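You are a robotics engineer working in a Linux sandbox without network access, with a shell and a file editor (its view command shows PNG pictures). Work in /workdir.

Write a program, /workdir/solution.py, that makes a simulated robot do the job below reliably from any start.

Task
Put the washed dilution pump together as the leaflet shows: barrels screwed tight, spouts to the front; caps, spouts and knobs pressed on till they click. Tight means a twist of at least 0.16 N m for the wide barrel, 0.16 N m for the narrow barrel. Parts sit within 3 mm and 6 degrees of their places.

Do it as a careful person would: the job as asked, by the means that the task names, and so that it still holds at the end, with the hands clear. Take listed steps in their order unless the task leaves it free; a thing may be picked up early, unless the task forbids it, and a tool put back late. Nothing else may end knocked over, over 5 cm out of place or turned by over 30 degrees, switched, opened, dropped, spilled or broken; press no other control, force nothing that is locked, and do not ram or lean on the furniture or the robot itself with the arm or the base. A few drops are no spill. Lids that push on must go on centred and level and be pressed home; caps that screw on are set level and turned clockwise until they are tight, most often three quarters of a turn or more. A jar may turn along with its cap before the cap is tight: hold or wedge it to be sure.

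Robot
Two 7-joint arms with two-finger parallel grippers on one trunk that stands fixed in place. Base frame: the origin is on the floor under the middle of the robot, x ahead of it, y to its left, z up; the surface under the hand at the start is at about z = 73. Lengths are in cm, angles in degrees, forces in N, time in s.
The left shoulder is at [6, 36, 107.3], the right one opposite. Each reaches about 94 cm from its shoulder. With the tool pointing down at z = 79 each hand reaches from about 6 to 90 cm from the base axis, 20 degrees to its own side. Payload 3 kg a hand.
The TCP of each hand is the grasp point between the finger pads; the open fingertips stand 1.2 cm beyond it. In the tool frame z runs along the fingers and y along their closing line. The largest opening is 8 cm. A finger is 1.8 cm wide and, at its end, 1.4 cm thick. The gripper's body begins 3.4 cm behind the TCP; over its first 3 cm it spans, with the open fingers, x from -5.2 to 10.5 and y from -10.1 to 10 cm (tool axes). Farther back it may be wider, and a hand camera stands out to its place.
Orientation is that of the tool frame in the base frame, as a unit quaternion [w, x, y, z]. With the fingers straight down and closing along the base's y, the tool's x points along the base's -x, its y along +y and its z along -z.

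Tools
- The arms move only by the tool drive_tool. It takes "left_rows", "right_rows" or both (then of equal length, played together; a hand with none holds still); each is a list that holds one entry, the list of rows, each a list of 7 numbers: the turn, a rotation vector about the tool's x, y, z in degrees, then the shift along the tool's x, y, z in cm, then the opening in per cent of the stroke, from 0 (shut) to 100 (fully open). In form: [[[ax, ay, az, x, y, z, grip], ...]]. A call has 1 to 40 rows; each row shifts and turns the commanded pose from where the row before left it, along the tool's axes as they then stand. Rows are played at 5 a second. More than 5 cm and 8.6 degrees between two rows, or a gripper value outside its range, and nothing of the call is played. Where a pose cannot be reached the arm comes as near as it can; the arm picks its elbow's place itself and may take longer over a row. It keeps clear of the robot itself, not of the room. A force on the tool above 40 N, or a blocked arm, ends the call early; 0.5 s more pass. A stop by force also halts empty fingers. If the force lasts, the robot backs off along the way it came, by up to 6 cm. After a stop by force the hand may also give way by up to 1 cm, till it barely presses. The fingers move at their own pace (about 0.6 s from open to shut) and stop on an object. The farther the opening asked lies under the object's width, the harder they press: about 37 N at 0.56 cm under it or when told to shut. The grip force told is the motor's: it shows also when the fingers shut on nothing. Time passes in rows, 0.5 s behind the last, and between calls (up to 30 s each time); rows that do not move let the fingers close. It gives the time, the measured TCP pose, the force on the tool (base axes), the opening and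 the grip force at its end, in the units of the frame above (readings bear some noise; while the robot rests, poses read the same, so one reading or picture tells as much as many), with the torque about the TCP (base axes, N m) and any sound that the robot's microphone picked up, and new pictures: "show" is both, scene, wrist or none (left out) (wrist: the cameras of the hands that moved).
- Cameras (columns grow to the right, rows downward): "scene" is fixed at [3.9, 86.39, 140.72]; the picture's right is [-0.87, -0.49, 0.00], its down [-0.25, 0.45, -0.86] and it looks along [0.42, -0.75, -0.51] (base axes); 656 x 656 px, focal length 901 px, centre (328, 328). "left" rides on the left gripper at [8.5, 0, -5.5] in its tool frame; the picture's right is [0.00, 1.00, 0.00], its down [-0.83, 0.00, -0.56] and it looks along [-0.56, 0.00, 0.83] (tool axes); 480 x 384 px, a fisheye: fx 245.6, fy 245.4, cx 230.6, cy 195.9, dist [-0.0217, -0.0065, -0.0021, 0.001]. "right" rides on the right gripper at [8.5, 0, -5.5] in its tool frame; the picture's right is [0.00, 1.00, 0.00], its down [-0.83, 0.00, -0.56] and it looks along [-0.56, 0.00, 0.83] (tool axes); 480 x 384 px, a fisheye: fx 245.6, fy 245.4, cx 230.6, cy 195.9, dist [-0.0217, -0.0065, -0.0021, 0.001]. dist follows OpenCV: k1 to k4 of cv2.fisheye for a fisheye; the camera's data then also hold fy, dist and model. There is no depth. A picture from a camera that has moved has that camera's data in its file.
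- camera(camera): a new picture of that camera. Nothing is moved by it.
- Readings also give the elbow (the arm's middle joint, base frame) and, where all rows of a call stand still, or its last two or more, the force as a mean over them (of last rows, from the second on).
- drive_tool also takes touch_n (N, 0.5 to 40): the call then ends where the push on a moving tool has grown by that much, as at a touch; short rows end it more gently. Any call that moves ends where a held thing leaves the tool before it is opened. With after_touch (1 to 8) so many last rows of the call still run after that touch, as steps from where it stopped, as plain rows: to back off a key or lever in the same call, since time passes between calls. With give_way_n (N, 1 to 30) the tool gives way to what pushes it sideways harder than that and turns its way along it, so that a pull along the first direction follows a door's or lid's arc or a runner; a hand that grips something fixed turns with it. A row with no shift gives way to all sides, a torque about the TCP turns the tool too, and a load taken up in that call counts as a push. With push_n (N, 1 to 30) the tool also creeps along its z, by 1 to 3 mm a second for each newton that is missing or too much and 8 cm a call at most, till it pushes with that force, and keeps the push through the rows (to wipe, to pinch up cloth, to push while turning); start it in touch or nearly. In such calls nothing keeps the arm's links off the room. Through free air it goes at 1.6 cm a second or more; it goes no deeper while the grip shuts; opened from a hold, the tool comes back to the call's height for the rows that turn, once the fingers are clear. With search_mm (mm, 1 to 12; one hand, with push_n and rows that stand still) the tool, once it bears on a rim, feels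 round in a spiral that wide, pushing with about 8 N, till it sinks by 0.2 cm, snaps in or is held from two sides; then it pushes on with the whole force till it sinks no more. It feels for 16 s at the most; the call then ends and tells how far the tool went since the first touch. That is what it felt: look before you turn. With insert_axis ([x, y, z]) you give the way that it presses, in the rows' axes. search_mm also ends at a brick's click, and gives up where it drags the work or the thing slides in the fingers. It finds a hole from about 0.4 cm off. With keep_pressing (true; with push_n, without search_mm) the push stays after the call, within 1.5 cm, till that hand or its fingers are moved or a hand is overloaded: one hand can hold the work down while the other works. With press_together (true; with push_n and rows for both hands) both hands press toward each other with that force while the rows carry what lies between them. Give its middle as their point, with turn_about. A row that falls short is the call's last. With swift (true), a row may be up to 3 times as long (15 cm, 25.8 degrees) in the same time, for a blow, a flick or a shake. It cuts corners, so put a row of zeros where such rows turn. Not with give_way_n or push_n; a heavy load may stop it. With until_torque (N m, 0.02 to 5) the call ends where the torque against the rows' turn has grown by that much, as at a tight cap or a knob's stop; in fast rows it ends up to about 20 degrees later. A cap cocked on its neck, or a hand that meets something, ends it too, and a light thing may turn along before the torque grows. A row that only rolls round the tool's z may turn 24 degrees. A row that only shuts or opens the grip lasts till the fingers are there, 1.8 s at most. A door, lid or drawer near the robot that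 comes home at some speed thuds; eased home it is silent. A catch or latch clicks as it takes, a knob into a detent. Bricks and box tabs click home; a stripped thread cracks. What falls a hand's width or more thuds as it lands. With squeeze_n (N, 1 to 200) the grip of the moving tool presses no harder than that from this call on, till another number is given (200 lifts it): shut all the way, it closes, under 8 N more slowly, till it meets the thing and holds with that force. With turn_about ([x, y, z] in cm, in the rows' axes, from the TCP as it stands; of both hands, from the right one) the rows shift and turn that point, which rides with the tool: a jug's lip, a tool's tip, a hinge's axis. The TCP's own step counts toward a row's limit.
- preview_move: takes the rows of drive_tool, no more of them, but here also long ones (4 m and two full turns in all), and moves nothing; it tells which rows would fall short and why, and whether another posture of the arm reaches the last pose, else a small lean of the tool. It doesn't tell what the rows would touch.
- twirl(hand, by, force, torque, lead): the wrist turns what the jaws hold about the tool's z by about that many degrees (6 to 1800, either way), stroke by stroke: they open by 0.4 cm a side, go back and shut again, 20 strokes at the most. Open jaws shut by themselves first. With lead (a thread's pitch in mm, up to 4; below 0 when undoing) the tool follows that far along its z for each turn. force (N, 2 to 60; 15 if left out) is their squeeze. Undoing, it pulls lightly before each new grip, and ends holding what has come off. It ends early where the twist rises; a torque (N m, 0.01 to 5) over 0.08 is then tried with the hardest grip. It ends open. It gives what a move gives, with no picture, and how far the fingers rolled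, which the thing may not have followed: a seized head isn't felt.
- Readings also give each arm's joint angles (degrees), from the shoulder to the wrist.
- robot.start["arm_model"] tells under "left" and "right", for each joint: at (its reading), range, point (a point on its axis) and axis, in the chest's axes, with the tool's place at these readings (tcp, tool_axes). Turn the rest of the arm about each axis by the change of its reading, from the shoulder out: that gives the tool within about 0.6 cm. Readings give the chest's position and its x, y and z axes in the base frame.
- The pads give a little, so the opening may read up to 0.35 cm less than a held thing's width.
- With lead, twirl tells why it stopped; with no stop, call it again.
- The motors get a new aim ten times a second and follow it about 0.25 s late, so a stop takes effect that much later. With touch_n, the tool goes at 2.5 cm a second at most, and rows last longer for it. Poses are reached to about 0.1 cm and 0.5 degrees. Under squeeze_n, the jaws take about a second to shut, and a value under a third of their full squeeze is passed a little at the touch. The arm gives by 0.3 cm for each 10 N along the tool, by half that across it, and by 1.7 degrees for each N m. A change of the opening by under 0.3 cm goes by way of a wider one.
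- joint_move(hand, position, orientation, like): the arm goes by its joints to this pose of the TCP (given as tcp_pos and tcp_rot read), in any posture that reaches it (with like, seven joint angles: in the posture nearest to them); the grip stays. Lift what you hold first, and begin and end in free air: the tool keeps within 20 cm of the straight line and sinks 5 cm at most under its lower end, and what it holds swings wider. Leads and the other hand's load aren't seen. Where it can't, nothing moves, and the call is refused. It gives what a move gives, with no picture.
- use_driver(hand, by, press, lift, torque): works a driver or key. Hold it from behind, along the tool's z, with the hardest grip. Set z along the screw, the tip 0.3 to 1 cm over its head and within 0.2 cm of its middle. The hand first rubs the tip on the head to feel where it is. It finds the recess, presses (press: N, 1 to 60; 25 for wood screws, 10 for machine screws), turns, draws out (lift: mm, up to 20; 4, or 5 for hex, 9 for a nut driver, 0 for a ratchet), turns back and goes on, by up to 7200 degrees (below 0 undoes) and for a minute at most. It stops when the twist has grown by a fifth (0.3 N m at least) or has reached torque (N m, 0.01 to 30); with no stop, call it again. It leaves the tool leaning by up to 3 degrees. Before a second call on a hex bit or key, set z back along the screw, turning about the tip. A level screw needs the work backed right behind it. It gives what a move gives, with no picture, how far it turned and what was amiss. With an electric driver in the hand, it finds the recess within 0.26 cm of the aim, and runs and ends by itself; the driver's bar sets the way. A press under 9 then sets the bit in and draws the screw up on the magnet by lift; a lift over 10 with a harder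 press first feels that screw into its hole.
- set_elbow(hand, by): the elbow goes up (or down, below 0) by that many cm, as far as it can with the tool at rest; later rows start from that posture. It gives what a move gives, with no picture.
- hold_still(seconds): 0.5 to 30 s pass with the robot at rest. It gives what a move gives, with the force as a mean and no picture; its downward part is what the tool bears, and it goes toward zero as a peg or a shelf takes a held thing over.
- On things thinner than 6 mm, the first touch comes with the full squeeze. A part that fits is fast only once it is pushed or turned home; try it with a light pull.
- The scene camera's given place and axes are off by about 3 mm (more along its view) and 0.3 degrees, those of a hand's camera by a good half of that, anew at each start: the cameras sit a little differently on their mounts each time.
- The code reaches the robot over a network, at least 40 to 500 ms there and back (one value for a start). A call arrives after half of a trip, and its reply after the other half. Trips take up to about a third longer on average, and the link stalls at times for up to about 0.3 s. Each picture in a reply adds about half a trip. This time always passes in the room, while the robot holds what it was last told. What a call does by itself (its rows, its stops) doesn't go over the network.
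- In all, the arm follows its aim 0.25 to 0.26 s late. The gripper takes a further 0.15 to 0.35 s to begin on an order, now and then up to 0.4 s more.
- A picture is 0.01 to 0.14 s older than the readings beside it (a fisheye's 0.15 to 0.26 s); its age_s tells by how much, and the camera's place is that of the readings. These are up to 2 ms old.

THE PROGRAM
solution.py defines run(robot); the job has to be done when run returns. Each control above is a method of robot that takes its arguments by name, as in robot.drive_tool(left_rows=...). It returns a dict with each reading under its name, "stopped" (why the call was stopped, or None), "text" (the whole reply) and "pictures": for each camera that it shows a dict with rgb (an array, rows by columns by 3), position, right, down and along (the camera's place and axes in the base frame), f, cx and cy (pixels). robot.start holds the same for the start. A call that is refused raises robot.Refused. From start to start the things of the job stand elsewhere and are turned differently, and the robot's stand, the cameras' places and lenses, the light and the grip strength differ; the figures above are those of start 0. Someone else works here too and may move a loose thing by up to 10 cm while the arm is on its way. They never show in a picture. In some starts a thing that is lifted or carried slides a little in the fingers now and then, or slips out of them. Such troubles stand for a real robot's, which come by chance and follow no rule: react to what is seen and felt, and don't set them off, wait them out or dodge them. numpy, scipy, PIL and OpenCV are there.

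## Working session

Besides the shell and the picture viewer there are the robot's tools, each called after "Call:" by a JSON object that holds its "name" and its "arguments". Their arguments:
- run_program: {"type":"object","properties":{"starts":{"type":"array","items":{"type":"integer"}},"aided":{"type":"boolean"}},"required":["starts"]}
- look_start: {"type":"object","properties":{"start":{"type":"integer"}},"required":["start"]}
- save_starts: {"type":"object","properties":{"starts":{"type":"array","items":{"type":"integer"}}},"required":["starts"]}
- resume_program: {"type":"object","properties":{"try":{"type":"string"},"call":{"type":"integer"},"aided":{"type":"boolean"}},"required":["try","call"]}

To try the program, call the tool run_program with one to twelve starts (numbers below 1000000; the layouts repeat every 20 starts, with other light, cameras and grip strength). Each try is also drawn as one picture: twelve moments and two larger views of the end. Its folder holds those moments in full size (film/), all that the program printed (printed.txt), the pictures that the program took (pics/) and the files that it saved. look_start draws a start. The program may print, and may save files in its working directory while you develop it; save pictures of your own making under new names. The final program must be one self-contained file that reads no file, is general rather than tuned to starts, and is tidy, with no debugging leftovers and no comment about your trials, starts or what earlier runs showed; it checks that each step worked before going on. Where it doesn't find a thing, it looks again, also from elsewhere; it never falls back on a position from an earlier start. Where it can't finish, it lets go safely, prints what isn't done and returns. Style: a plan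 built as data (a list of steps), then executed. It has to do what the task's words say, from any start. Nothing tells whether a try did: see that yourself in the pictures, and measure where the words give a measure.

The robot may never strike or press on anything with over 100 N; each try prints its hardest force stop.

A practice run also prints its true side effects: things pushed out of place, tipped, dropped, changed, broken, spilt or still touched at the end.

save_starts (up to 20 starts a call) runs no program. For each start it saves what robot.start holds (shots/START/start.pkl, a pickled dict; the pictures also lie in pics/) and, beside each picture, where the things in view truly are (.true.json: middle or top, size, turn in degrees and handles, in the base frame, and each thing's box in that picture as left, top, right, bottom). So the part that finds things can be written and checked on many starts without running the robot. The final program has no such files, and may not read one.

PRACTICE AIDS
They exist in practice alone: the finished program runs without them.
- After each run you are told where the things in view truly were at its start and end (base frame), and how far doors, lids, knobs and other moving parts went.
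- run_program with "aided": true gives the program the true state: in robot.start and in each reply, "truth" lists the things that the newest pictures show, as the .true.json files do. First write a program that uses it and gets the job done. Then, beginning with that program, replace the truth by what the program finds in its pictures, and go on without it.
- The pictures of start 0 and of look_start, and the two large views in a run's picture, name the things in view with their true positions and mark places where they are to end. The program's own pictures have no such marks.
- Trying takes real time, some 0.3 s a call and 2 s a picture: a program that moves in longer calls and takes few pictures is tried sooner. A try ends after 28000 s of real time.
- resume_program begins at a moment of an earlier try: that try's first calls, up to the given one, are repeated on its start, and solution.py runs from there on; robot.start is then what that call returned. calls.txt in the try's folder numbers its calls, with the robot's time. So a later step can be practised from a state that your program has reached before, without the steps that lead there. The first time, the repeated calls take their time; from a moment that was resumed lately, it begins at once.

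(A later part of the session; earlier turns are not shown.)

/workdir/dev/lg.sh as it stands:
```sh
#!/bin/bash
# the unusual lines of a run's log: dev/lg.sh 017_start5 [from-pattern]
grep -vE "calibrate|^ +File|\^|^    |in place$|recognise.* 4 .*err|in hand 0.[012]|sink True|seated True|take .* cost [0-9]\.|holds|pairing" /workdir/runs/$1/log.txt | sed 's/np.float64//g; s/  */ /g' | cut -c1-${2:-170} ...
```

```bash
cd /workdir; cat src/e_parts.py; cat dev/hooks.py dev/rs.py dev/ed.py dev/lib.py
```

```text
# ----------------------------------------------------------------------------- the parts

WIDEST = 7.8
ROUND = tuple(range(0, 360, 15))
DOWN = np.diag([-1.0, 1.0, -1.0])
FROM_ABOVE = (0, 15, -15, 30, -30, 45, -45, 60, -60)
FROM_BELOW = (75, -75, 90, -90, 105, -105, 120, -120, 135, -135, 150, -150, 165, -165, 180)


@dataclass(eq=False)
class Grip:
    """A way to hold a part: the tool's pose in the part's frame, the width there, and the line that the pads meet."""
    tool: np.ndarray
    width: float
    line: np.ndarray
    cost: float
    spins: tuple = ()       # the part's turns about its z that it serves, if not all those of its kind

    @property
    def opening(self):
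        return min(self.width + 1.3, WIDEST)


def grips(width, low, high, height, pitches=FROM_ABOVE, cost=0.0, sides=(0,), x=0.0):
    line = np.linspace((x, 0, low), (x, 0, high), 7)
    return [Grip(pose_of((x, 0, height), turn(Z, side) @ DOWN @ turn(Y, pitch)), width, line, cost + min(abs(pitch), 90) / 15)
            for side in sides for pitch in pitches]


def pinches(shape, pose):
    """Grips with a level closing line, from any side, on a part that lies so: good enough to fetch it into the open."""
    points = carry(pose, np.concatenate([carry(piece.at, piece.skin(0.25)) for piece in shape.pieces]))
    centre = points[length(points - points.mean(0)).argmin()] if shape.reach > 3.5 else points.mean(0)
    found = []
    for yaw in ROUND:
        upright = pose_of((*centre[:2], max(centre[2], points[:, 2].min() + 1.3)), turn(Z, yaw) @ DOWN)
        local = carry(inverse(upright), points)
        local = local[(np.abs(local[:, 0]) < 0.9) & (np.abs(local[:, 2] - 0.2) < 0.95)]
        if len(local):
            a, b = (local[np.abs(local[:, 1] - side) < 0.06].mean(0) for side in (local[:, 1].min(), local[:, 1].max()))
            if angle_between(b - a, Y) < 25:
                contact = inverse(pose) @ upright @ pose_of((a + b) / 2)
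                found += [Grip(contact @ pose_of(rot=turn(Y, pitch)), np.ptp(local[:, 1]), contact[None, :3, 3], 6 + abs(pitch) / 15, (0,))
                          for pitch in (0, 15, -15, 30, 45)]
    return found


@dataclass(eq=False)
class Kind:
    """What is known of a kind of part. Its frame stands on its foot, with z up as it sits in the pump."""
    name: str
    shape: Shape
    mark: tuple             # paint, radius and height of the patch by which it is spotted
    grips: list
    lies: tuple = ()        # rotation vectors of the ways it can come to rest, other than upright
    spins: tuple = ROUND    # turns about its z that make no difference to it

    @property
    def is_ball(self):
        return isinstance(self.shape.pieces[0], Ball)

    @property
    def is_stubby(self):
        """Small and round, with a hole in one end only."""
        return self.shape.reach < 1.7 and not self.is_ball

    @property
    def is_long(self):
        return self.shape.height > 5

    def resting(self, rot, place):
        """Its pose when it rests, turned so, with its patch over a place on the floor."""
        below = (rot @ (self.mark[2] * Z)) * (1, 1, 0) + (self.shape.skin @ rot[2]).min() * Z
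        return pose_of(place - below, rot)

    def attitudes(self, lie):
        rot = turn(lie)
        if self.spins == ROUND and abs(rot[2, 2]) > 0.999:
            return rot[None]
        return turn(Z, np.arange(0, 360, 30 if self.shape.reach < 3.5 else 12)) @ rot

    def clues(self):
        """Patches by which it is spotted however it lies: their paint, their radius, and its poses about each."""
        paint, radius, height = self.mark
        if self.shape is SPOUT:
            return [(paint, radius, spread(any_turn(14, range(0, 360, 18)), [height * Z])),
                    ("white", 0.3, spread(all_yaws(turn(self.lies), 10), [(0, 0, 4), *SPOUT_BENDS[1:5], (2.1, 0, 6.3), *SPOUT_BENDS[5:7]]))]
        if self.shape is BAR:
            rots = [turn(Y, pitch) @ turn(X, roll) for roll in (0, 30, 55, 90, -55, -30) for pitch in (0, 9, -9)]
            return [(paint, radius, spread(all_yaws(rots, 4), [(4.5, 0, height)])),
                    (paint, 0.9, spread(all_yaws(rots[::3], 5), grid(np.arange(0.6, 7, 1.2), [0], [0.4])))]
        poses = spread(any_turn(7 if self.is_long else 18), [height * Z])
        if radius > 1.1:
            offsets = grid(*[0.6 * np.arange(-4, 5)] * 2, [0])
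            rots = np.concatenate([self.attitudes(lie)[::1 if lie[1] > 30 else 3] for lie in (0 * Z, *self.lies)])
            aside = pose_of(offsets[length(offsets) < radius + 0.3])[:, None] @ spread(rots, [height * Z])
            poses = np.concatenate([poses, aside.reshape(-1, 4, 4)])
        return [(paint, radius, poses)]

    def squared(self, pose):
        """The same pose, as far as the part's symmetry allows with z up and with its y axis level."""
        if self.shape is BAR and tilt_of(pose) > 90:
            return pose @ pose_of(BAR.height * Z, turn(X, 180))
        if self.is_ball:
            return pose_of(carry(pose, self.shape.middle) - self.shape.middle)
        if self.spins != ROUND:
            return pose
        return pose_of(pose[:3, 3], turn(Z, heading(pose[:3, 2])) @ turn(Y, tilt_of(pose)))

    def topples_to(self, tilt):
        """The tilt at which it comes to rest when it is let go at this tilt."""
        heights = -self.shape.lowest(pose_of(rot=turn(Y, np.arange(0, 181, 2))) @ pose_of(-self.shape.skin.mean(0)))
        index = round(min(tilt, 180) / 2)
        while True:
            first = max(index - 2, 0)
            lowest = first + heights[first:index + 3].argmin()
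            if lowest == index:
                return 2 * index
            index = lowest

    def proof(self, pose, views):
        """How well the pictures bear out that such a part is there."""
        score = match(self.shape, pose, views, 0.2 if self.shape is BAR else 0.6)
        if self.is_ball:
            score += 0.7 * np.median([shine(view, self.shape, pose) for view in views]) - 0.55
        return score


def tipped(*degrees):
    return tuple(angle * Y for angle in degrees)


def ball_kind(name, radius):
    return Kind(name, Shape([Ball(radius)], pitch=radius / 6), ("glint", 0.3, 1.7 * radius),
                grips(2 * radius, radius, radius, radius + 0.45))


def cage_kind(paint, skirt, flange, lies):
    return Kind(f"{paint} cage", cage_shape(skirt, flange, paint), (paint, flange, 1.5),
                grips(1.2, 1.6, 2.7, 3.05) + grips(2 * flange, 1.2, 1.5, 1.75, FROM_ABOVE + FROM_BELOW[:4], cost=3)
                + grips(2 * flange, 1.2, 1.5, 1.35, FROM_BELOW, cost=3), lies)


def barrel_kind(name, paint, collar, radius):
    return Kind(name, barrel_shape(collar, radius, paint), (paint, min(collar, 2.0), 1.3),
                grips(2 * radius, 5.5, 8.5, 7.5) + grips(2 * collar, 0, 1.7, 0.85, FROM_BELOW), tipped(18, 92, 180))


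def plunger_kind(name, radius, lying):
    return Kind(name, plunger_shape(radius), ("white", radius, 1.4),
                grips(0.9, 5.5, 7.5, 7.35, FROM_ABOVE + FROM_BELOW[:4])
                + grips(0.9, 2.5, 4.0, 3.2, FROM_BELOW[:8]), tipped(18, lying))


def cap_kind(paint, radius):
    return Kind(f"{paint} cap", cap_shape(radius, paint), (paint, radius, 1.0),
                grips(2 * radius, 0, 1.3, 1.3) + grips(2 * radius, 0, 1.3, 0.65, FROM_BELOW), tipped(18, 90, 180))


def spout_grips():
    """At the bend; else by the nut from the side, or on the level stretch with the hand rolled about it."""
    level = np.linspace((1.5, 0, 6.3), (2.7, 0, 6.3), 3)
    rolled = [Grip(pose_of((2.1, 0, 6.3), turn(X, roll) @ turn(Z, side) @ DOWN @ turn(Y, pitch)), 0.5, level, 6 + abs(roll) / 15)
              for side in (0, 180) for roll in (0, 20, -20, 35, -35, 50, -50) for pitch in (0, 20, -20, 40, -40)]
    return (grips(0.5, 4.2, 6.0, 5.9, FROM_ABOVE + (8, -8, 22, -22), sides=(0, 180), x=0.3) + rolled
            + grips(1.46, 1.15, 3.0, 2.7, (45, -45, 60, -60, 75, -75, 90, -90), cost=3, sides=(90, 270, 120, 240, 60, 300)))


def bar_grips():
    """Across it, best at its middle; failing that, with the hand rolled about it, or by the faces of one end."""
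    square = [grip for x in range(-5, 6) for grip in grips(2.4, 0, 0.8, 1.0, FROM_ABOVE[:4], cost=0.8 * abs(x), x=x)]
    rolled = [replace(grip, tool=turned(grip.tool, turn(X, roll), 0.4 * Z), width=2.5, cost=grip.cost + 10)
              for grip in square[::4] for roll in (14, -14)]
    flat = [Grip(pose_of((x, 0, 0.4), turn(X, roll) @ DOWN @ turn(Y, pitch)) @ pose_of(-0.5 * Z), 0.8, np.array([(x, 0, 0.4)]), 8)
            for x in (-6.2, 6.2) for roll in (90, -90) for pitch in FROM_ABOVE[:5]]
    return square + rolled + flat


LARGE_BALL, SMALL_BALL = ball_kind("large ball", 0.9), ball_kind("small ball", 0.6)
BLUE_CAGE = cage_kind("blue", 0.88, 1.55, tipped(18, 58, 128, 180))
ORANGE_CAGE = cage_kind("orange", 0.58, 1.05, tipped(68, 108, 180))
WIDE_BARREL = barrel_kind("wide barrel", "blue", 2.7, 2.42)
NARROW_BARREL = barrel_kind("narrow barrel", "orange", 1.8, 1.45)
WIDE_PLUNGER, NARROW_PLUNGER = plunger_kind("wide plunger", 2.0, 102), plunger_kind("narrow plunger", 1.15, 96)
BLUE_CAP, ORANGE_CAP = cap_kind("blue", 2.7), cap_kind("orange", 1.8)
SPOUT_KIND = Kind("spout", SPOUT, ("dark", 0.75, 2.0), spout_grips(), (90 * X, -90 * X), spins=(0,))
BAR_KIND = Kind("handle bar", BAR, ("dark", 0.4, 0.8), bar_grips(), spins=(0, 180))
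BOSS = grips(4.4, 5.0, 6.2, 6.5)[0]
KNOB_KIND = Kind("knob", KNOB, ("red", 1.0, 1.3), grips(2.1, 1.0, 1.7, 1.7, FROM_ABOVE + FROM_BELOW), tipped(83, 140, 180))


@dataclass(eq=False)
class Part:
    kind: Kind
    pose: np.ndarray = None         # None while it is held or lost
    last_seen: np.ndarray = None
    fitted: bool = False
    dropped: bool = False
    searches: int = 0
    misses: list = field(default_factory=list)      # tool poses from which it was not got

    @property
    def middle(self):
        return carry(self.pose, self.kind.shape.middle)

    def unseen_end(self, views):
        """A stubby part's ends are told apart by the hole; gives the way its upper end faces, if no view looks at that."""
        end = self.pose[:3, 2] * np.sign(self.pose[2, 2])
        return end if self.kind.is_stubby and all(angle_between(view.eye - self.middle, end) > 55 for view in views) else None

# development hooks: logging against the truth
NAMES={'large ball':'large valve ball','small ball':'small valve ball','blue cage':'blue valve cage','orange cage':'orange valve cage','blue cap':'blue barrel cap','orange cap':'orange barrel cap','knob':'red knob'}
import traceback, resource, builtins
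def dev_run(robot, stop=None, go=None):
    spy=Spy(robot); say=spy.say; log=open('log.txt','w',buffering=1); records=[]
    def out(*a,**k):
        if k: return builtins.print(*a,**k)
        s=' '.join(str(x) for x in a); builtins.print(f"[{spy.n} t{spy.last['clock']:.0f}]",s,file=log); say(s)
    globals()['print']=out
    def err(kind,pose):
        r=spy.shots[-1]; mid=carry(pose,kind.shape.middle)
        c=[t for t in r.get('truth') or [] if t['name']==NAMES.get(kind.name,kind.name)]
        if not c: return f'at {mid} tilt {tilt_of(pose):.0f}'
        t=min(c,key=lambda t:length(t['centre']-mid)); return f"at {mid} err {mid-t['centre']} tilt {tilt_of(pose):.0f}/{t['tilt']}"
    def idx(views): return [v.shot for v in views]
    def wrap_(cls,name,after):
        f=getattr(cls,name)
        def g(self,*a,**k):
            t=time.process_time(); r=f(self,*a,**k); after(self,r,time.process_time()-t,*a,**k); return r
        setattr(cls,name,g)
    def views(self,r,t,reply):
        for v in r: v.shot=(len(spy.shots)-1,[h for h in self.cameras if self.cameras[h] is v.camera][0])
    wrap_(Link,'views',views)
    def rec(self,r,t,part,vs,span,guess=None):
        records.append(('recognise',part.kind.name,idx(vs),span,part.last_seen,part.pose))
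        out('  recognise',part.kind.name,span,f'{t:.1f}s',idx(vs),(err(part.kind,part.pose),round(float(r),2)) if r else 'NO')
    wrap_(World,'recognise',rec)
    def parts(self,r,t,vs):
        out(f'  survey {t:.0f}s base',self.base[:3,3],f'{heading(self.base[:3,0]):.1f}',len(self.clutter),'; '.join(p.kind.name+(' LOST' if p.pose is None else f' {p.middle[0]:.0f},{p.middle[1]:.0f}') for p in self.parts if not p.fitted))
    wrap_(World,'survey',parts)
    wrap_(World,'calibrate',lambda self,r,t,vs: out('  calibrate',self.base[:3,3],f'{heading(self.base[:3,0]):.2f}',*[c.mount for c in {id(v.camera):v.camera for v in vs}.values()]))
    fb=World.follow_base
    def follow(self,vs):
        b=self.base; m=match(BASE,b,vs); r=fb(self,vs); records.append(('base',idx(vs),b,self.base))
        if self.base is not b or not r or m<.35: out(f'  base {m:.2f}->{match(BASE,self.base,vs):.2f}',r,self.base[:3,3]-b[:3,3],idx(vs))
        return r
    World.follow_base=follow
    def seated(self,r,t,step,v):
        records.append(('seated',PLAN.index(step),idx([v]),self.base)); P=self.base@step.home
        out('  seated',r,idx([v]),f'{step.kind.proof(P,[v]):.2f}',err(step.kind,P))
    wrap_(World,'seated',seated)
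    me=Fitter.has_slid
    def measure(self,v):
        b=self.hold.inside; r=me(self,v); h=self.hold; k=h.part.kind; records.append(('measure',k.name,idx([v]),b,h.inside))
        out('  SLID' if r else '  in hand 0.0',idx([v]),carry(h.inside,k.shape.middle)-carry(b,k.shape.middle),np.round(turn_vector(h.inside[:3,:3]@b[:3,:3].T),1),f'{match(k.shape,v.tool@h.inside,[v]):.2f}',err(k,v.tool@h.inside)); return r
    Fitter.has_slid=measure
    wrap_(Fitter,'pass_on',lambda self,r,t,step: out('  PASSED to',self.hold.hand.side,f'pitch {180-tilt_of(self.hold.inside):.0f} opening {self.hold.hand.opening}'))
    wrap_(Planner,'choose',lambda self,r,t,part,aims,**k: (t>4 or r[1] is not aims[0]) and out(f'  choose {t:.0f}s','none' if r[0] is None else 'stand' if r[1] is None else 'relay' if r[1].relayed else 'halt' if r[1].toll else 'direct'))
    wrap_(Fitter,'leave',lambda self,r,t: out('  left it'))
    ta=Fitter.take
    def take(self,h,vs):
        out('  take',h.hand.side,f'cost {h.cost:.1f} tilt {180-tilt_of(h.tool):.0f} yaw {h.hand.arm.yaw(h.tool):.0f} pitch {180-tilt_of(h.inside):.0f} w {h.grip.width}',h.tool[:3,3]); return ta(self,h,vs)
    Fitter.take=take
    wrap_(Fitter,'sink',lambda self,r,t,step,tool: out('  sink',r,self.hold.hand.pose[:3,3]-tool[:3,3],f'tilt {180-tilt_of(tool):.0f}','click' if self.link.clicked else ''))
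    wrap_(Planner,'holds',lambda self,r,t,*a,**k: t>3 and out(f'  holds {t:.1f}s',len(r)))
    wrap_(Planner,'pairing',lambda self,r,t,*a: (t>3 or r[0]>12) and out(f'  pairing {t:.1f}s {r[0]:.1f}',r[1] is not None))
    wrap_(Planner,'crossing',lambda self,r,t,*a: t>2 and out(f'  crossing {t:.1f}s'))
    F=[]; init=Fitter.__init__
    def init_(self,*a): init(self,*a); F.append(self)
    Fitter.__init__=init_
    def state():
        f=F[0]; w=f.world
        return dict(leaflet=w.leaflet,base=w.base,table=w.table,mats=[m[1] for m in w.mats],clutter=w.clutter,heights=w.heights,parts=[(p.pose,p.last_seen,p.fitted,p.dropped) for p in w.parts],mounts={h:c.mount for h,c in f.link.cameras.items()},call=spy.n,grips=[h.grip for h in f.hands],shot=len(spy.shots))
    states=[]; co=Fitter.carry_out
    def carry_out(self,step):
        states.append(state()); pickle.dump((states,records),open('states.pkl','wb'))
        if os.path.exists('/workdir/STOP') or stop is not None and PLAN.index(step)>=stop: raise Trouble('stopped for development')
        return co(self,step)
    Fitter.carry_out=carry_out
    at=Fitter.attempt
    def attempt(self,step,part):
        if os.path.exists('/workdir/STOP') or os.path.exists('STOP'): raise SystemError('stopped')
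        spy.save()
        try: return at(self,step,part)
        except Trouble: raise
        except Exception: out('BUG',traceback.format_exc().replace('\n',' | ')[-900:]); raise
    Fitter.attempt=attempt
    try: (go or run)(spy)
    except Exception: out(traceback.format_exc())
    if F and F[0].world.base is not None: states.append(state())
    pickle.dump((states,records),open('states.pkl','wb'))
    spy.camera(camera='scene'); spy.save(); out('cpu',round(time.process_time()),'MB',resource.getrusage(0).ru_maxrss//1000)

def survey_only(spy):
    def stop(self,views): raise Trouble('pictures only')
    World.find_base=stop
    try: Fitter(spy,PLAN).survey()
    except Trouble: pass

def inject(spy, chance, seed=0):
    """makes first takes slip"""
    rng=np.random.default_rng(seed+int(abs(spy.start['left_tcp_pos'][0]*1000+spy.start['right_tcp_pos'][1]*77))); done=set(); cross=Fitter.cross; rise=Fitter.rise; due={}
    def drop(self,hand,path=None):
        hand.grip=100*self.hold.grip.opening/STROKE
        if path is None or len(path)==0: hand.stay(1)
        else: self.link.drive({hand:path},rest=0)
        print(f'  INJECTED {self.hold.part.kind.name} at',hand.pose[:3,3]); hand.open_to(0); self.check(hand,{})
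    def rise_(self,hand,height):
        rise(self,hand,height); h=self.hold
        if h and id(h.part) not in done:
            done.add(id(h.part))
            if rng.random()<chance(h.part.kind):
                if rng.random()<.3: drop(self,hand)
                due[id(h)]=rng.random()
    def cross_(self,hand,target):
        h=self.hold
        if h and h.hand is hand and id(h) in due:
            share=due.pop(id(h)); way,_,_=self.planner.crossing(hand,target,h)
            if hand.off(way[0])>.5: hand.go(way[0],pitch=3.0,rest=0)
            path=np.concatenate([hand.line(a,b,3.0,eased=False) for a,b in zip(way,way[1:])]); k=max(0,int(share*len(path))-3)
            if k: self.link.drive({hand:path[:k]},rest=0)
            drop(self,hand,path[k:k+3])
        return cross(self,hand,target)
    Fitter.cross,Fitter.rise=cross_,rise_
def collect(spy):
    inject(spy,lambda k:1.0); F=Fitter(spy,PLAN); F.prepare(); W=F.world; drops=[]
    order=[4,5,10,11,6,7,12,8,9,2,3,13,14,0,1]
    for k in order:
        step,part=PLAN[k],W.parts[k]
        if os.path.exists('/workdir/STOP'): break
        try:
            if part.last_seen is None: continue
            views=F.locate(part); hold,aim=F.planner.choose(part,[step,None])
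            if hold is None: print('  no hold',part.kind.name); continue
            F.take(hold,views)
            F.insert(step) if aim else F.stand_down()
        except Trouble as t: print(' ',t)
        F.free_hand()
        if not part.dropped: continue
        try:
            expected=part.last_seen; views=[]; n0=len(spy.shots); got=[]
            for d in (28,26,22):
                views=views[-1:]+[F.look(F.hands,expected,d,views,without=[part])]; got.append(views[-1].shot)
            def truth():
                T=[t for r in spy.shots[n0:] for t in r.get('truth') or [] if t['name']==NAMES.get(part.kind.name,part.kind.name)]
                twins=[p.last_seen for p in W.parts if p is not part and p.kind is part.kind and p.last_seen is not None]
                T=[t for t in T if all(length(np.array(t['centre'])-m)>1.5 for m in twins)]
                return T[-1] if T else None
            if truth() is None: spy.camera(camera='scene')
            T=truth(); near=[]
            if T is None: print('  DROP',part.kind.name,'unseen'); part.pose=None
            else:
                c=np.array(T['centre']); print('  DROP',part.kind.name,'went',c-expected,'tilt',T['tilt'],'at',c)
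                R=turn(Z,T['yaw'])@turn(Y,T['tilt']); W.put(part,pose_of(c-R@part.kind.shape.middle,R))
                if length((c-expected)[:2])>3 and c[2]>70:
                    views=[]
                    for d in (22,20): views.append(F.look(F.hands,c,d,views,without=[part])); near.append(views[-1].shot)
                    T=truth()
        except Trouble as t: print(' ',t); continue
        drops.append(dict(k=k,expected=expected,views=got,near=near,truth=T,poses=[p.pose for p in W.parts],base=W.base)); pickle.dump(drops,open('drops.pkl','wb')); spy.save()

def tumble(F,part,tilt):
    P,W,kind=F.planner,F.world,part.kind; views=F.locate(part)
    places,room=W.free_spots(); aw=1.5*(12-room).clip(0)+.15*length(places-part.middle)+.6*np.maximum(42-places[:,0],places[:,0]-72).clip(0)+.5*(np.abs(places[:,1])-28).clip(0)
    spots=distinct([(-aw[k],pose_of(places[k])) for k in np.argsort(aw)[:100]],8)[:2]
    axis=X if kind is SPOUT_KIND else Y
    if kind is SPOUT_KIND: tilt=40
    G=[(kind.resting(turn(Z,yaw)@turn(axis,s*tilt),spot[:3,3]+lift*Z),2*lift) for _,spot in spots for yaw in range(0,360,30) for s in (1,-1) for lift in (.5,2,4,6,9)]
    G=np.array([g for g,_ in G]),np.array([c for _,c in G]),110
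    c,hold=P.pairing(P.holds(part),G)
    if hold is None: print('  no tumble'); return
    F.take(hold,views); F.approach(G,-2); hold.hand.open_to(6); hold.hand.open_to(0); print('  TUMBLED',kind.name); F.check(hold.hand,{})
def tumbling(spy):
    F=Fitter(spy,PLAN); F.prepare(); W=F.world; relay=int(abs(spy.start['left_tcp_pos'][0]*100))%3>0; print('relay first' if relay else 'direct first')
    if relay:
        ways=Step.ways.fget; Step.ways=property(lambda s:[replace(w,toll=-3) if w.relayed and tilt_of(cur[0].pose)>30 else w for w in ways(s)])
    failed=[]; cur=[None]; at=Fitter.attempt
    def attempt(self,step,part): cur[0]=part; return at(self,step,part)
    Fitter.attempt=attempt
    for k,need in ((4,0),(5,0),(6,4),(7,5),(8,6),(9,7),(10,0),(11,0)):
        step=PLAN[k]; part=next(p for p in W.parts if p.kind is step.kind and not p.fitted)
        if need in failed: failed.append(k); continue
        try: tumble(F,part,125 if k in (8,9) else 80)
        except Trouble as t: print(' ',t)
        F.free_hand()
        for p in W.parts:
            if p is not part and p.kind is part.kind: p.misses=[np.eye(4)]*20
        if F.carry_out(step): print(step.kind.name,'IN PLACE')
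        else: print(step.kind.name,'FAILED'); failed.append(k)
        for p in W.parts: p.misses=[]
    F.park_both()
def sliding(spy):
    F=Fitter(spy,PLAN); F.prepare(); W=F.world
    F.slide_base(shifted(W.base@pose_of(rot=turn(Z,0)),(1,5,0)))
    F.slide_base(shifted(W.base@pose_of(rot=turn(Z,35)),(1.5,5,0))); F.park_both()
# restore a run's state offline
import sys; sys.path.insert(0,'/workdir/dev')
from sv import *
class Fake:
    Refused=Exception
    def __init__(s,st): s.start=st
def restore(run,k=-1):
    S=load(run); states,records=pickle.load(open(rundir(run)+'/states.pkl','rb')); st=states[k]
    F=Fitter(Fake(S[0]),PLAN); W=F.world
    W.leaflet=st.get('leaflet'); W.base,W.table,W.clutter,W.heights=st['base'],st['table'],st['clutter'],st['heights']; W.mats=[(MAT,m) for m in st['mats']]
    for p,(a,b,c,d) in zip(W.parts,st['parts']): p.pose,p.last_seen,p.fitted,p.dropped=a,b,c,d
    cams=F.link.cameras
    for h,m in st['mounts'].items():
        cams[h]=Camera(S[0]['pictures'][h]); cams[h].correct(m)
    def V(idx): return [views_of([S[i]],cams,(h,))[0] for i,h in idx]
    return F,W,F.planner,S,V,states,records
def topmap(W,low,high,k=20,out='v/a.png',extra=()):
    im=np.zeros((int((high[0]-low[0])*k),int((high[1]-low[1])*k),3),np.uint8)
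    def px(p): return (int((high[1]-p[1])*k),int((high[0]-p[0])*k))
    for p in W.clutter[np.argsort(W.clutter[:,2])]:
        c=int(np.clip((p[2]-W.table)*20+50,0,255)); cv2.circle(im,px(p),int(k*.45),(0,c//2,c),-1)
        if k>=20: cv2.putText(im,f'{p[2]-W.table:.0f}',(px(p)[0]-6,px(p)[1]+4),0,.35,(255,255,255))
    for s,P in W.solids()+W.mats+list(extra):
        for p in carry(P,s.skin): cv2.circle(im,px(p),1,(0,255,0),-1)
    cv2.imwrite(out,im)
SURVEYS={**{s:'014' for s in (1,3,4,6,7,10,11,12)},**{s:'015' for s in (13,15,16,17,18,19)},5:'017',0:'017',2:'016',8:'017',9:'017',14:'017'}
def survey_views(s):
    S=load(f'{SURVEYS[s]}_start{s}'); cams={}
    return S,views_of(S,cams)[2:14]
def true_things(s,k): return [t for t in start_truth(s) if t['name']==NAMES.get(k.name,k.name)]
def save_world(W,f): pickle.dump((W.base,W.table,[m[1] for m in W.mats],W.clutter,W.heights,[p.pose for p in W.parts],W.leaflet),open(f,'wb'))
def load_world(s):
    S=load(f'{SURVEYS[s]}_start{s}'); F=Fitter(Fake(S[0]),PLAN); W=F.world
    W.base,W.table,m,W.clutter,W.heights,poses,W.leaflet=pickle.load(open(f'v/w{s}.pkl','rb')); W.mats=[(MAT,a) for a in m]
    for p,q in zip(W.parts,poses):
        if q is not None: W.put(p,q)
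    return F,W,F.planner
def at_shot(F,S,i):
    F.link.reading.update({k:v for k,v in S[i].items() if k!='pictures'})
def true_world(s,upto=0):
    F,W,P=load_world(s)
    for p in W.parts:
        T=true_things(s,p.kind); T=min(T,key=lambda t:length(t['centre']-p.middle))
        if length(T['centre']-p.middle)>1.5 or abs(T['tilt']-tilt_of(p.pose))>12 and not p.kind.is_ball or p.kind.is_ball:
            R=turn(Z,T['yaw'])@turn(Y,T['tilt'])
            if p.kind is BAR_KIND: R=turn(Z,T['yaw'])
            W.put(p,pose_of(np.array(T['centre'])-R@p.kind.shape.middle,R))
    for step,p in list(zip(PLAN,W.parts))[:upto]: p.pose,p.fitted=W.base@step.home,True
    return F,W,P
def why(P,part,bold=False):
    """counts of tool poses left after each check"""
    rate,cheap=P.rate,P.cheapest; log=[]
    def r(hands,tools,o,pts):
        c=rate(hands,tools,o,pts); f,b=P.hand_room(tools,o,pts) if len(tools) else (np.zeros(0),)*2
        log.append([len(tools),int((f>.12).sum()),int(((f>.12)&(b>.375)).sum())]+[int(np.isfinite(v).sum()) for v in c.values()]); return c
    P.rate=r; H=P.holds(part,bold); P.rate=rate
    print('poses, fingers ok, body ok, left, right:',np.sum(log,0),'holds',[(h.hand.side,round(h.cost,1)) for h in H[:5]])
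    return H
def sub(f,a,b,n=1):
    s=open(f).read(); assert a in s,(f,a); open(f,'w').write(s.replace(a,b,n))
def between(f,a,b,new):
    s=open(f).read(); i=s.index(a); j=s.index(b,i) if b else len(s); open(f,'w').write(s[:i]+new+s[j:])
a,b,c,d,e,f,g,h,i,j=['/workdir/src/'+n+'.py' for n in 'a_geometry b_shapes c_vision d_finding e_parts f_robot g_world h_planning i_skills j_plan'.split()]
import glob, pickle, sys, time, os
for _f in sorted(glob.glob('/workdir/src/[a-y]_*.py')): exec(compile(open(_f).read(),_f,'exec'))
np.set_printoptions(precision=2,suppress=True,linewidth=170)
def rundir(run): return sorted(glob.glob(f'/workdir/runs/{run}*'))[0]
def load(run): return pickle.load(open(rundir(run)+'/shots.pkl','rb'))
def tool_of(r,h):
    q=r[h+'_tcp_rot']; return pose_of(r[h+'_tcp_pos'],Rotation.from_quat([*q[1:],q[0]]).as_matrix())
def views_of(S,cams=None,names=('left','right')):
    cams={} if cams is None else cams; out=[]
    for r in S:
        for n,p in r['pictures'].items():
            if n in names:
                c=cams.setdefault(n,Camera(p)); v=View(c,p,tool_of(r,n),r[n+'_opening']); v.name=n; v.truth=r.get('truth'); v.clock=r.get('clock'); out.append(v)
    return out
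def draw(view,items,size=400,half=None,gamma=.75,dots=True):
    """crop around the first item, with outlines"""
    tr=[view.trace(s,p) for s,p in items]
    px=tr[0][1]; c=(px.min(0)+px.max(0))/2; half=half or (px.max(0)-px.min(0)).max()*.62+4; k=size/(2*half)
    M=np.array([[k,0,size/2-k*c[0]],[0,k,size/2-k*c[1]]])
    im=cv2.warpAffine(view.pixels[...,::-1].copy(),M,(size,size),flags=cv2.INTER_CUBIC); im=(255*(im/255.)**gamma).astype(np.uint8)
    for t in tr if dots else []:
        for u,pt,s in zip(t[1],t[4],view.sees(t[0],t[1])):
            q=M@[*u,1]
            if s and np.abs(q).max()<1e4: cv2.circle(im,(int(q[0]*16),int(q[1]*16)),18,(0,255,0) if pt else (255,0,255),-1,cv2.LINE_AA,4)
    return im
sys.path.insert(0,'/workdir')
from mont import mont
from tr import truth as start_truth

class Spy:
    """records the robot's replies for offline work"""
    def __init__(s,robot,verbose=False):
        s._r=robot; s.start=robot.start; s.Refused=robot.Refused; s.shots=[robot.start]; s.last=dict(robot.start); s.verbose=verbose; s.truth={}; s.calls=open('spy.txt','w',buffering=1); s.n=0; s.t0=time.time(); s.note(robot.start)
    def note(s,r):
        seen={}
        for t in r.get('truth') or []:
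            k=seen.get(t['name'],0); seen[t['name']]=k+1; s.truth[t['name']+('2' if k else '')]=t
    def __getattr__(s,name):
        f=getattr(s._r,name)
        def call(**k):
            s.n+=1
            try: r=f(**k)
            except s.Refused as e:
                print(s.n,name,'REFUSED',e,{a:np.round(b,2).tolist() if a!='hand' else b for a,b in k.items() if not a.endswith('rows')},file=s.calls); raise
            s.last.update({a:b for a,b in r.items() if b is not None}); s.note(r)
            if r.get('pictures'): s.shots.append(dict(s.last,pictures=r['pictures'],truth=r.get('truth')))
            hs=[h for h in('left','right') if h+'_rows' in k or k.get('hand')==h]
            extra=[l for l in r['text'].split('\n') if l and not l.startswith(('clock','left','right','chest','stops so'))]
            o={a:(len(b[0]) if a.endswith('_rows') else b) for a,b in k.items() if a not in('hand',)}
            L=s.last
            line=f"{s.n} t{L['clock']} [{time.time()-s.t0:.0f}] {name} {o} "+' '.join(f"{h[0]} {L[h+'_tcp_pos']} F{L[h+'_ft_force']} T{L[h+'_ft_torque']} o{L[h+'_opening']} g{L[h+'_grip_force']}" for h in hs if name!='preview_move')+' '+' | '.join(extra)
            print(line,file=s.calls)
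            return r
        return call
    def say(s,*a): print('##',*a,file=s.calls)
    def save(s): pickle.dump(s.shots,open('shots.pkl','wb'))
```

```bash
cd /workdir; ls -la runs/*/shots.pkl | awk '{print $5/1e6, $9}' | head -60; ls v | head -50; ls runs/028_start250; cat dev/lg2.sh; grep -n -i -B2 -A30 "narrow barrel: in place" runs/028_start250/log.txt | cut -c1-220 | head -80
```

```text
6.13312 runs/003_start0/shots.pkl
5.75032 runs/004_start0/shots.pkl
17.3973 runs/005_start0/shots.pkl
26.9495 runs/006_start0/shots.pkl
15.9364 runs/007_start0/shots.pkl
13.5594 runs/008_start0/shots.pkl
2.79041 runs/009_start0/shots.pkl
10.3641 runs/010_start0/shots.pkl
10.3641 runs/010_start18/shots.pkl
10.3641 runs/010_start2/shots.pkl
10.3641 runs/010_start8/shots.pkl
33.7655 runs/011_start5/shots.pkl
33.7682 runs/011_start9/shots.pkl
10.3642 runs/014_start1/shots.pkl
10.3641 runs/014_start10/shots.pkl
10.3641 runs/014_start11/shots.pkl
10.3641 runs/014_start12/shots.pkl
10.3641 runs/014_start3/shots.pkl
10.3641 runs/014_start4/shots.pkl
10.3641 runs/014_start6/shots.pkl
10.3641 runs/014_start7/shots.pkl
10.3641 runs/015_start13/shots.pkl
10.3641 runs/015_start15/shots.pkl
10.3641 runs/015_start16/shots.pkl
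10.3641 runs/015_start17/shots.pkl
10.3641 runs/015_start18/shots.pkl
10.3641 runs/015_start19/shots.pkl
37.1252 runs/016_start0/shots.pkl
33.7789 runs/016_start2/shots.pkl
33.7784 runs/016_start9/shots.pkl
39.9111 runs/017_start12/shots.pkl
37.1226 runs/018_start17/shots.pkl
38.2383 runs/023_start231/shots.pkl
17.0533 runs/025_start18/shots.pkl
a.png
a1.png
a2.png
att_drops.pkl
att_runs.pkl
b.png
b13.png
b14.png
b17.png
b17c.png
b4.png
cal0.pkl
cal18.pkl
cal2.pkl
cal8.pkl
cand_102_0.pkl
cand_102_1.pkl
cand_102_10.pkl
cand_102_2.pkl
cand_102_3.pkl
cand_102_4.pkl
cand_102_5.pkl
cand_102_6.pkl
cand_102_7.pkl
cand_102_8.pkl
cand_102_9.pkl
cand_105_0.pkl
cand_105_1.pkl
cand_105_10.pkl
cand_105_11.pkl
cand_105_12.pkl
cand_105_2.pkl
cand_105_3.pkl
cand_105_4.pkl
cand_105_5.pkl
cand_105_6.pkl
cand_105_7.pkl
cand_105_8.pkl
cand_105_9.pkl
cand_106_0.pkl
cand_106_1.pkl
cand_106_10.pkl
cand_106_11.pkl
cand_106_3.pkl
cand_106_4.pkl
cand_106_5.pkl
cand_106_6.pkl
cand_106_7.pkl
cand_106_8.pkl
cand_106_9.pkl
calls.txt
film.png
log.txt
printed.txt
solution.py
spy.txt
states.pkl
#!/bin/bash
# only the troubles of a run
/workdir/dev/lg.sh $1 ${2:-190} | grep -vE "recognise .* 13 [0-9.]+s .*err \[ ?-?0\.[012]?[0-9]* +-?0\.[012]?[0-9]* +-?0\.[012]?[0-9]* *\]|survey [0-9]+s base.*, |crossing|base 0.3.*True|choose .*direct|take .* cost 1[0-9]"
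38-[131 t461]   sink True [-0.01 -0.06  0.03] tilt 0 
39-[135 t556]   seated True [(44, 'right')] 0.62 at [ 54.55 -11.48  82.26] err [-0.05  0.02 -0.04] tilt 0/0
40:[135 t556] narrow barrel: in place
41-[139 t565]   recognise wide plunger 13 7.1s [(45, 'right'), (46, 'right')] ('at [ 50.93 -35.72  77.77] err [  6.83 -53.22  -0.33] tilt 6/23', 0.43)
42-[143 t579]   recognise wide plunger 13 4.4s [(45, 'right'), (46, 'right'), (47, 'right')] ('at [ 50.99 -35.64  77.72] err [  6.89 -53.14  -0.38] tilt 4/23', 0.45)
43-[143 t579]   take right cost 3.3 tilt 4 yaw 127 pitch 0 w 0.9 [ 50.84 -35.75  80.39]
44-[148 t592]   the fingers did not get the wide plunger
45-[155 t605]   recognise wide plunger 13 6.2s [(49, 'right'), (50, 'right')] ('at [ 50.94 -35.71  77.77] err [  6.84 -53.21  -0.33] tilt 6/23', 0.42)
46-[159 t621]   recognise wide plunger 13 8.6s [(49, 'right'), (50, 'right'), (51, 'right')] ('at [ 51.05 -35.67  77.84] err [  6.95 -53.17  -0.26] tilt 3/23', 0.43)
47-[159 t621]   take right cost 3.4 tilt 3 yaw 34 pitch 0 w 0.9 [ 50.96 -35.77  80.51]
48-[167 t648]   the fingers did not get the wide plunger
49-[172 t656]   recognise wide plunger 13 7.1s [(53, 'right'), (54, 'right')] ('at [ 51.03 -35.72  77.84] err [  6.93 -53.22  -0.26] tilt 4/23', 0.42)
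50-[176 t672]   recognise wide plunger 13 8.7s [(53, 'right'), (54, 'right'), (55, 'right')] ('at [ 51.   -35.59  77.77] err [  6.9  -53.09  -0.33] tilt 3/23', 0.43)
51-[176 t672]   take right cost 3.1 tilt 15 yaw -57 pitch 15 w 0.9 [ 50.88 -35.68  80.44]
52-[183 t698]   the fingers did not get the wide plunger
53-[188 t708]   recognise wide plunger 13 6.9s [(57, 'right'), (58, 'right')] ('at [ 50.98 -35.48  77.88] err [  6.88 -52.98  -0.22] tilt 2/23', 0.41)
54-[191 t720]   recognise wide plunger 13 9.3s [(57, 'right'), (58, 'right'), (59, 'right')] ('at [ 50.99 -35.47  77.75] err [  6.89 -52.97  -0.35] tilt 2/23', 0.42)
55-[194 t735]   recognise wide plunger 13 9.0s [(58, 'right'), (59, 'right'), (60, 'right')] ('at [ 50.97 -35.49  77.7 ] err [  6.87 -52.99  -0.4 ] tilt 3/23', 0.41)
56-[194 t735]   take right cost 4.3 tilt 17 yaw -19 pitch 15 w 0.9 [ 50.85 -35.52  80.37]
57-[199 t753]   the fingers did not get the wide plunger
58-[204 t783]   recognise wide plunger 13 2.9s [(62, 'right'), (63, 'right')] ('at [44.   17.6  78.11] err [-0.1   0.1   0.01] tilt 22/23', 0.5)
59-[204 t783]   take right cost 3.7 tilt 22 yaw 124 pitch 0 w 0.9 [42.97 17.62 80.58]
60-[212 t804]   in hand 0.0 [(65, 'right')] [0. 0. 0.] [0. 0. 0.] 0.49 at [54.71 -2.45 93.9 ] err [0.01 0.05 0.1 ] tilt 0/1
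61-[216 t830]   sink True [ 0.12  0.05 -0.1 ] tilt 0 
62-[218 t835]   seated True [(66, 'right')] 0.19 at [54.55 -2.48 85.38] err [-0.05  0.02 -0.02] tilt 0/0
63-[218 t835] wide plunger: in place
64-[222 t843]   recognise narrow plunger 13 7.5s [(67, 'right'), (68, 'right')] ('at [ 67.97 -18.78  78.51] err [-0.03  0.02  0.01] tilt 1/0', 0.42)
65-[224 t854]   recognise narrow plunger 13 4.6s [(67, 'right'), (68, 'right'), (69, 'right')] ('at [ 67.96 -18.81  78.52] err [-0.04 -0.01  0.02] tilt 0/0', 0.46)
66-[224 t854]   take right cost 0.0 tilt 0 yaw 81 pitch 0 w 0.9 [ 67.96 -18.78  81.2 ]
67-[232 t875]   in hand 0.0 [(71, 'right')] [0. 0. 0.] [0. 0. 0.] 0.26 at [ 54.63 -11.42  94.21] err [0.03 0.08 0.11] tilt 0/0
68-[235 t901]   sink True [-0.15 -0.1  -0.52] tilt 0 
69-[237 t906]   seated True [(72, 'right')] 0.14 at [ 54.53 -11.48  85.38] err [-0.07  0.02 -0.02] tilt 0/0
70-[237 t906] narrow plunger: in place
```

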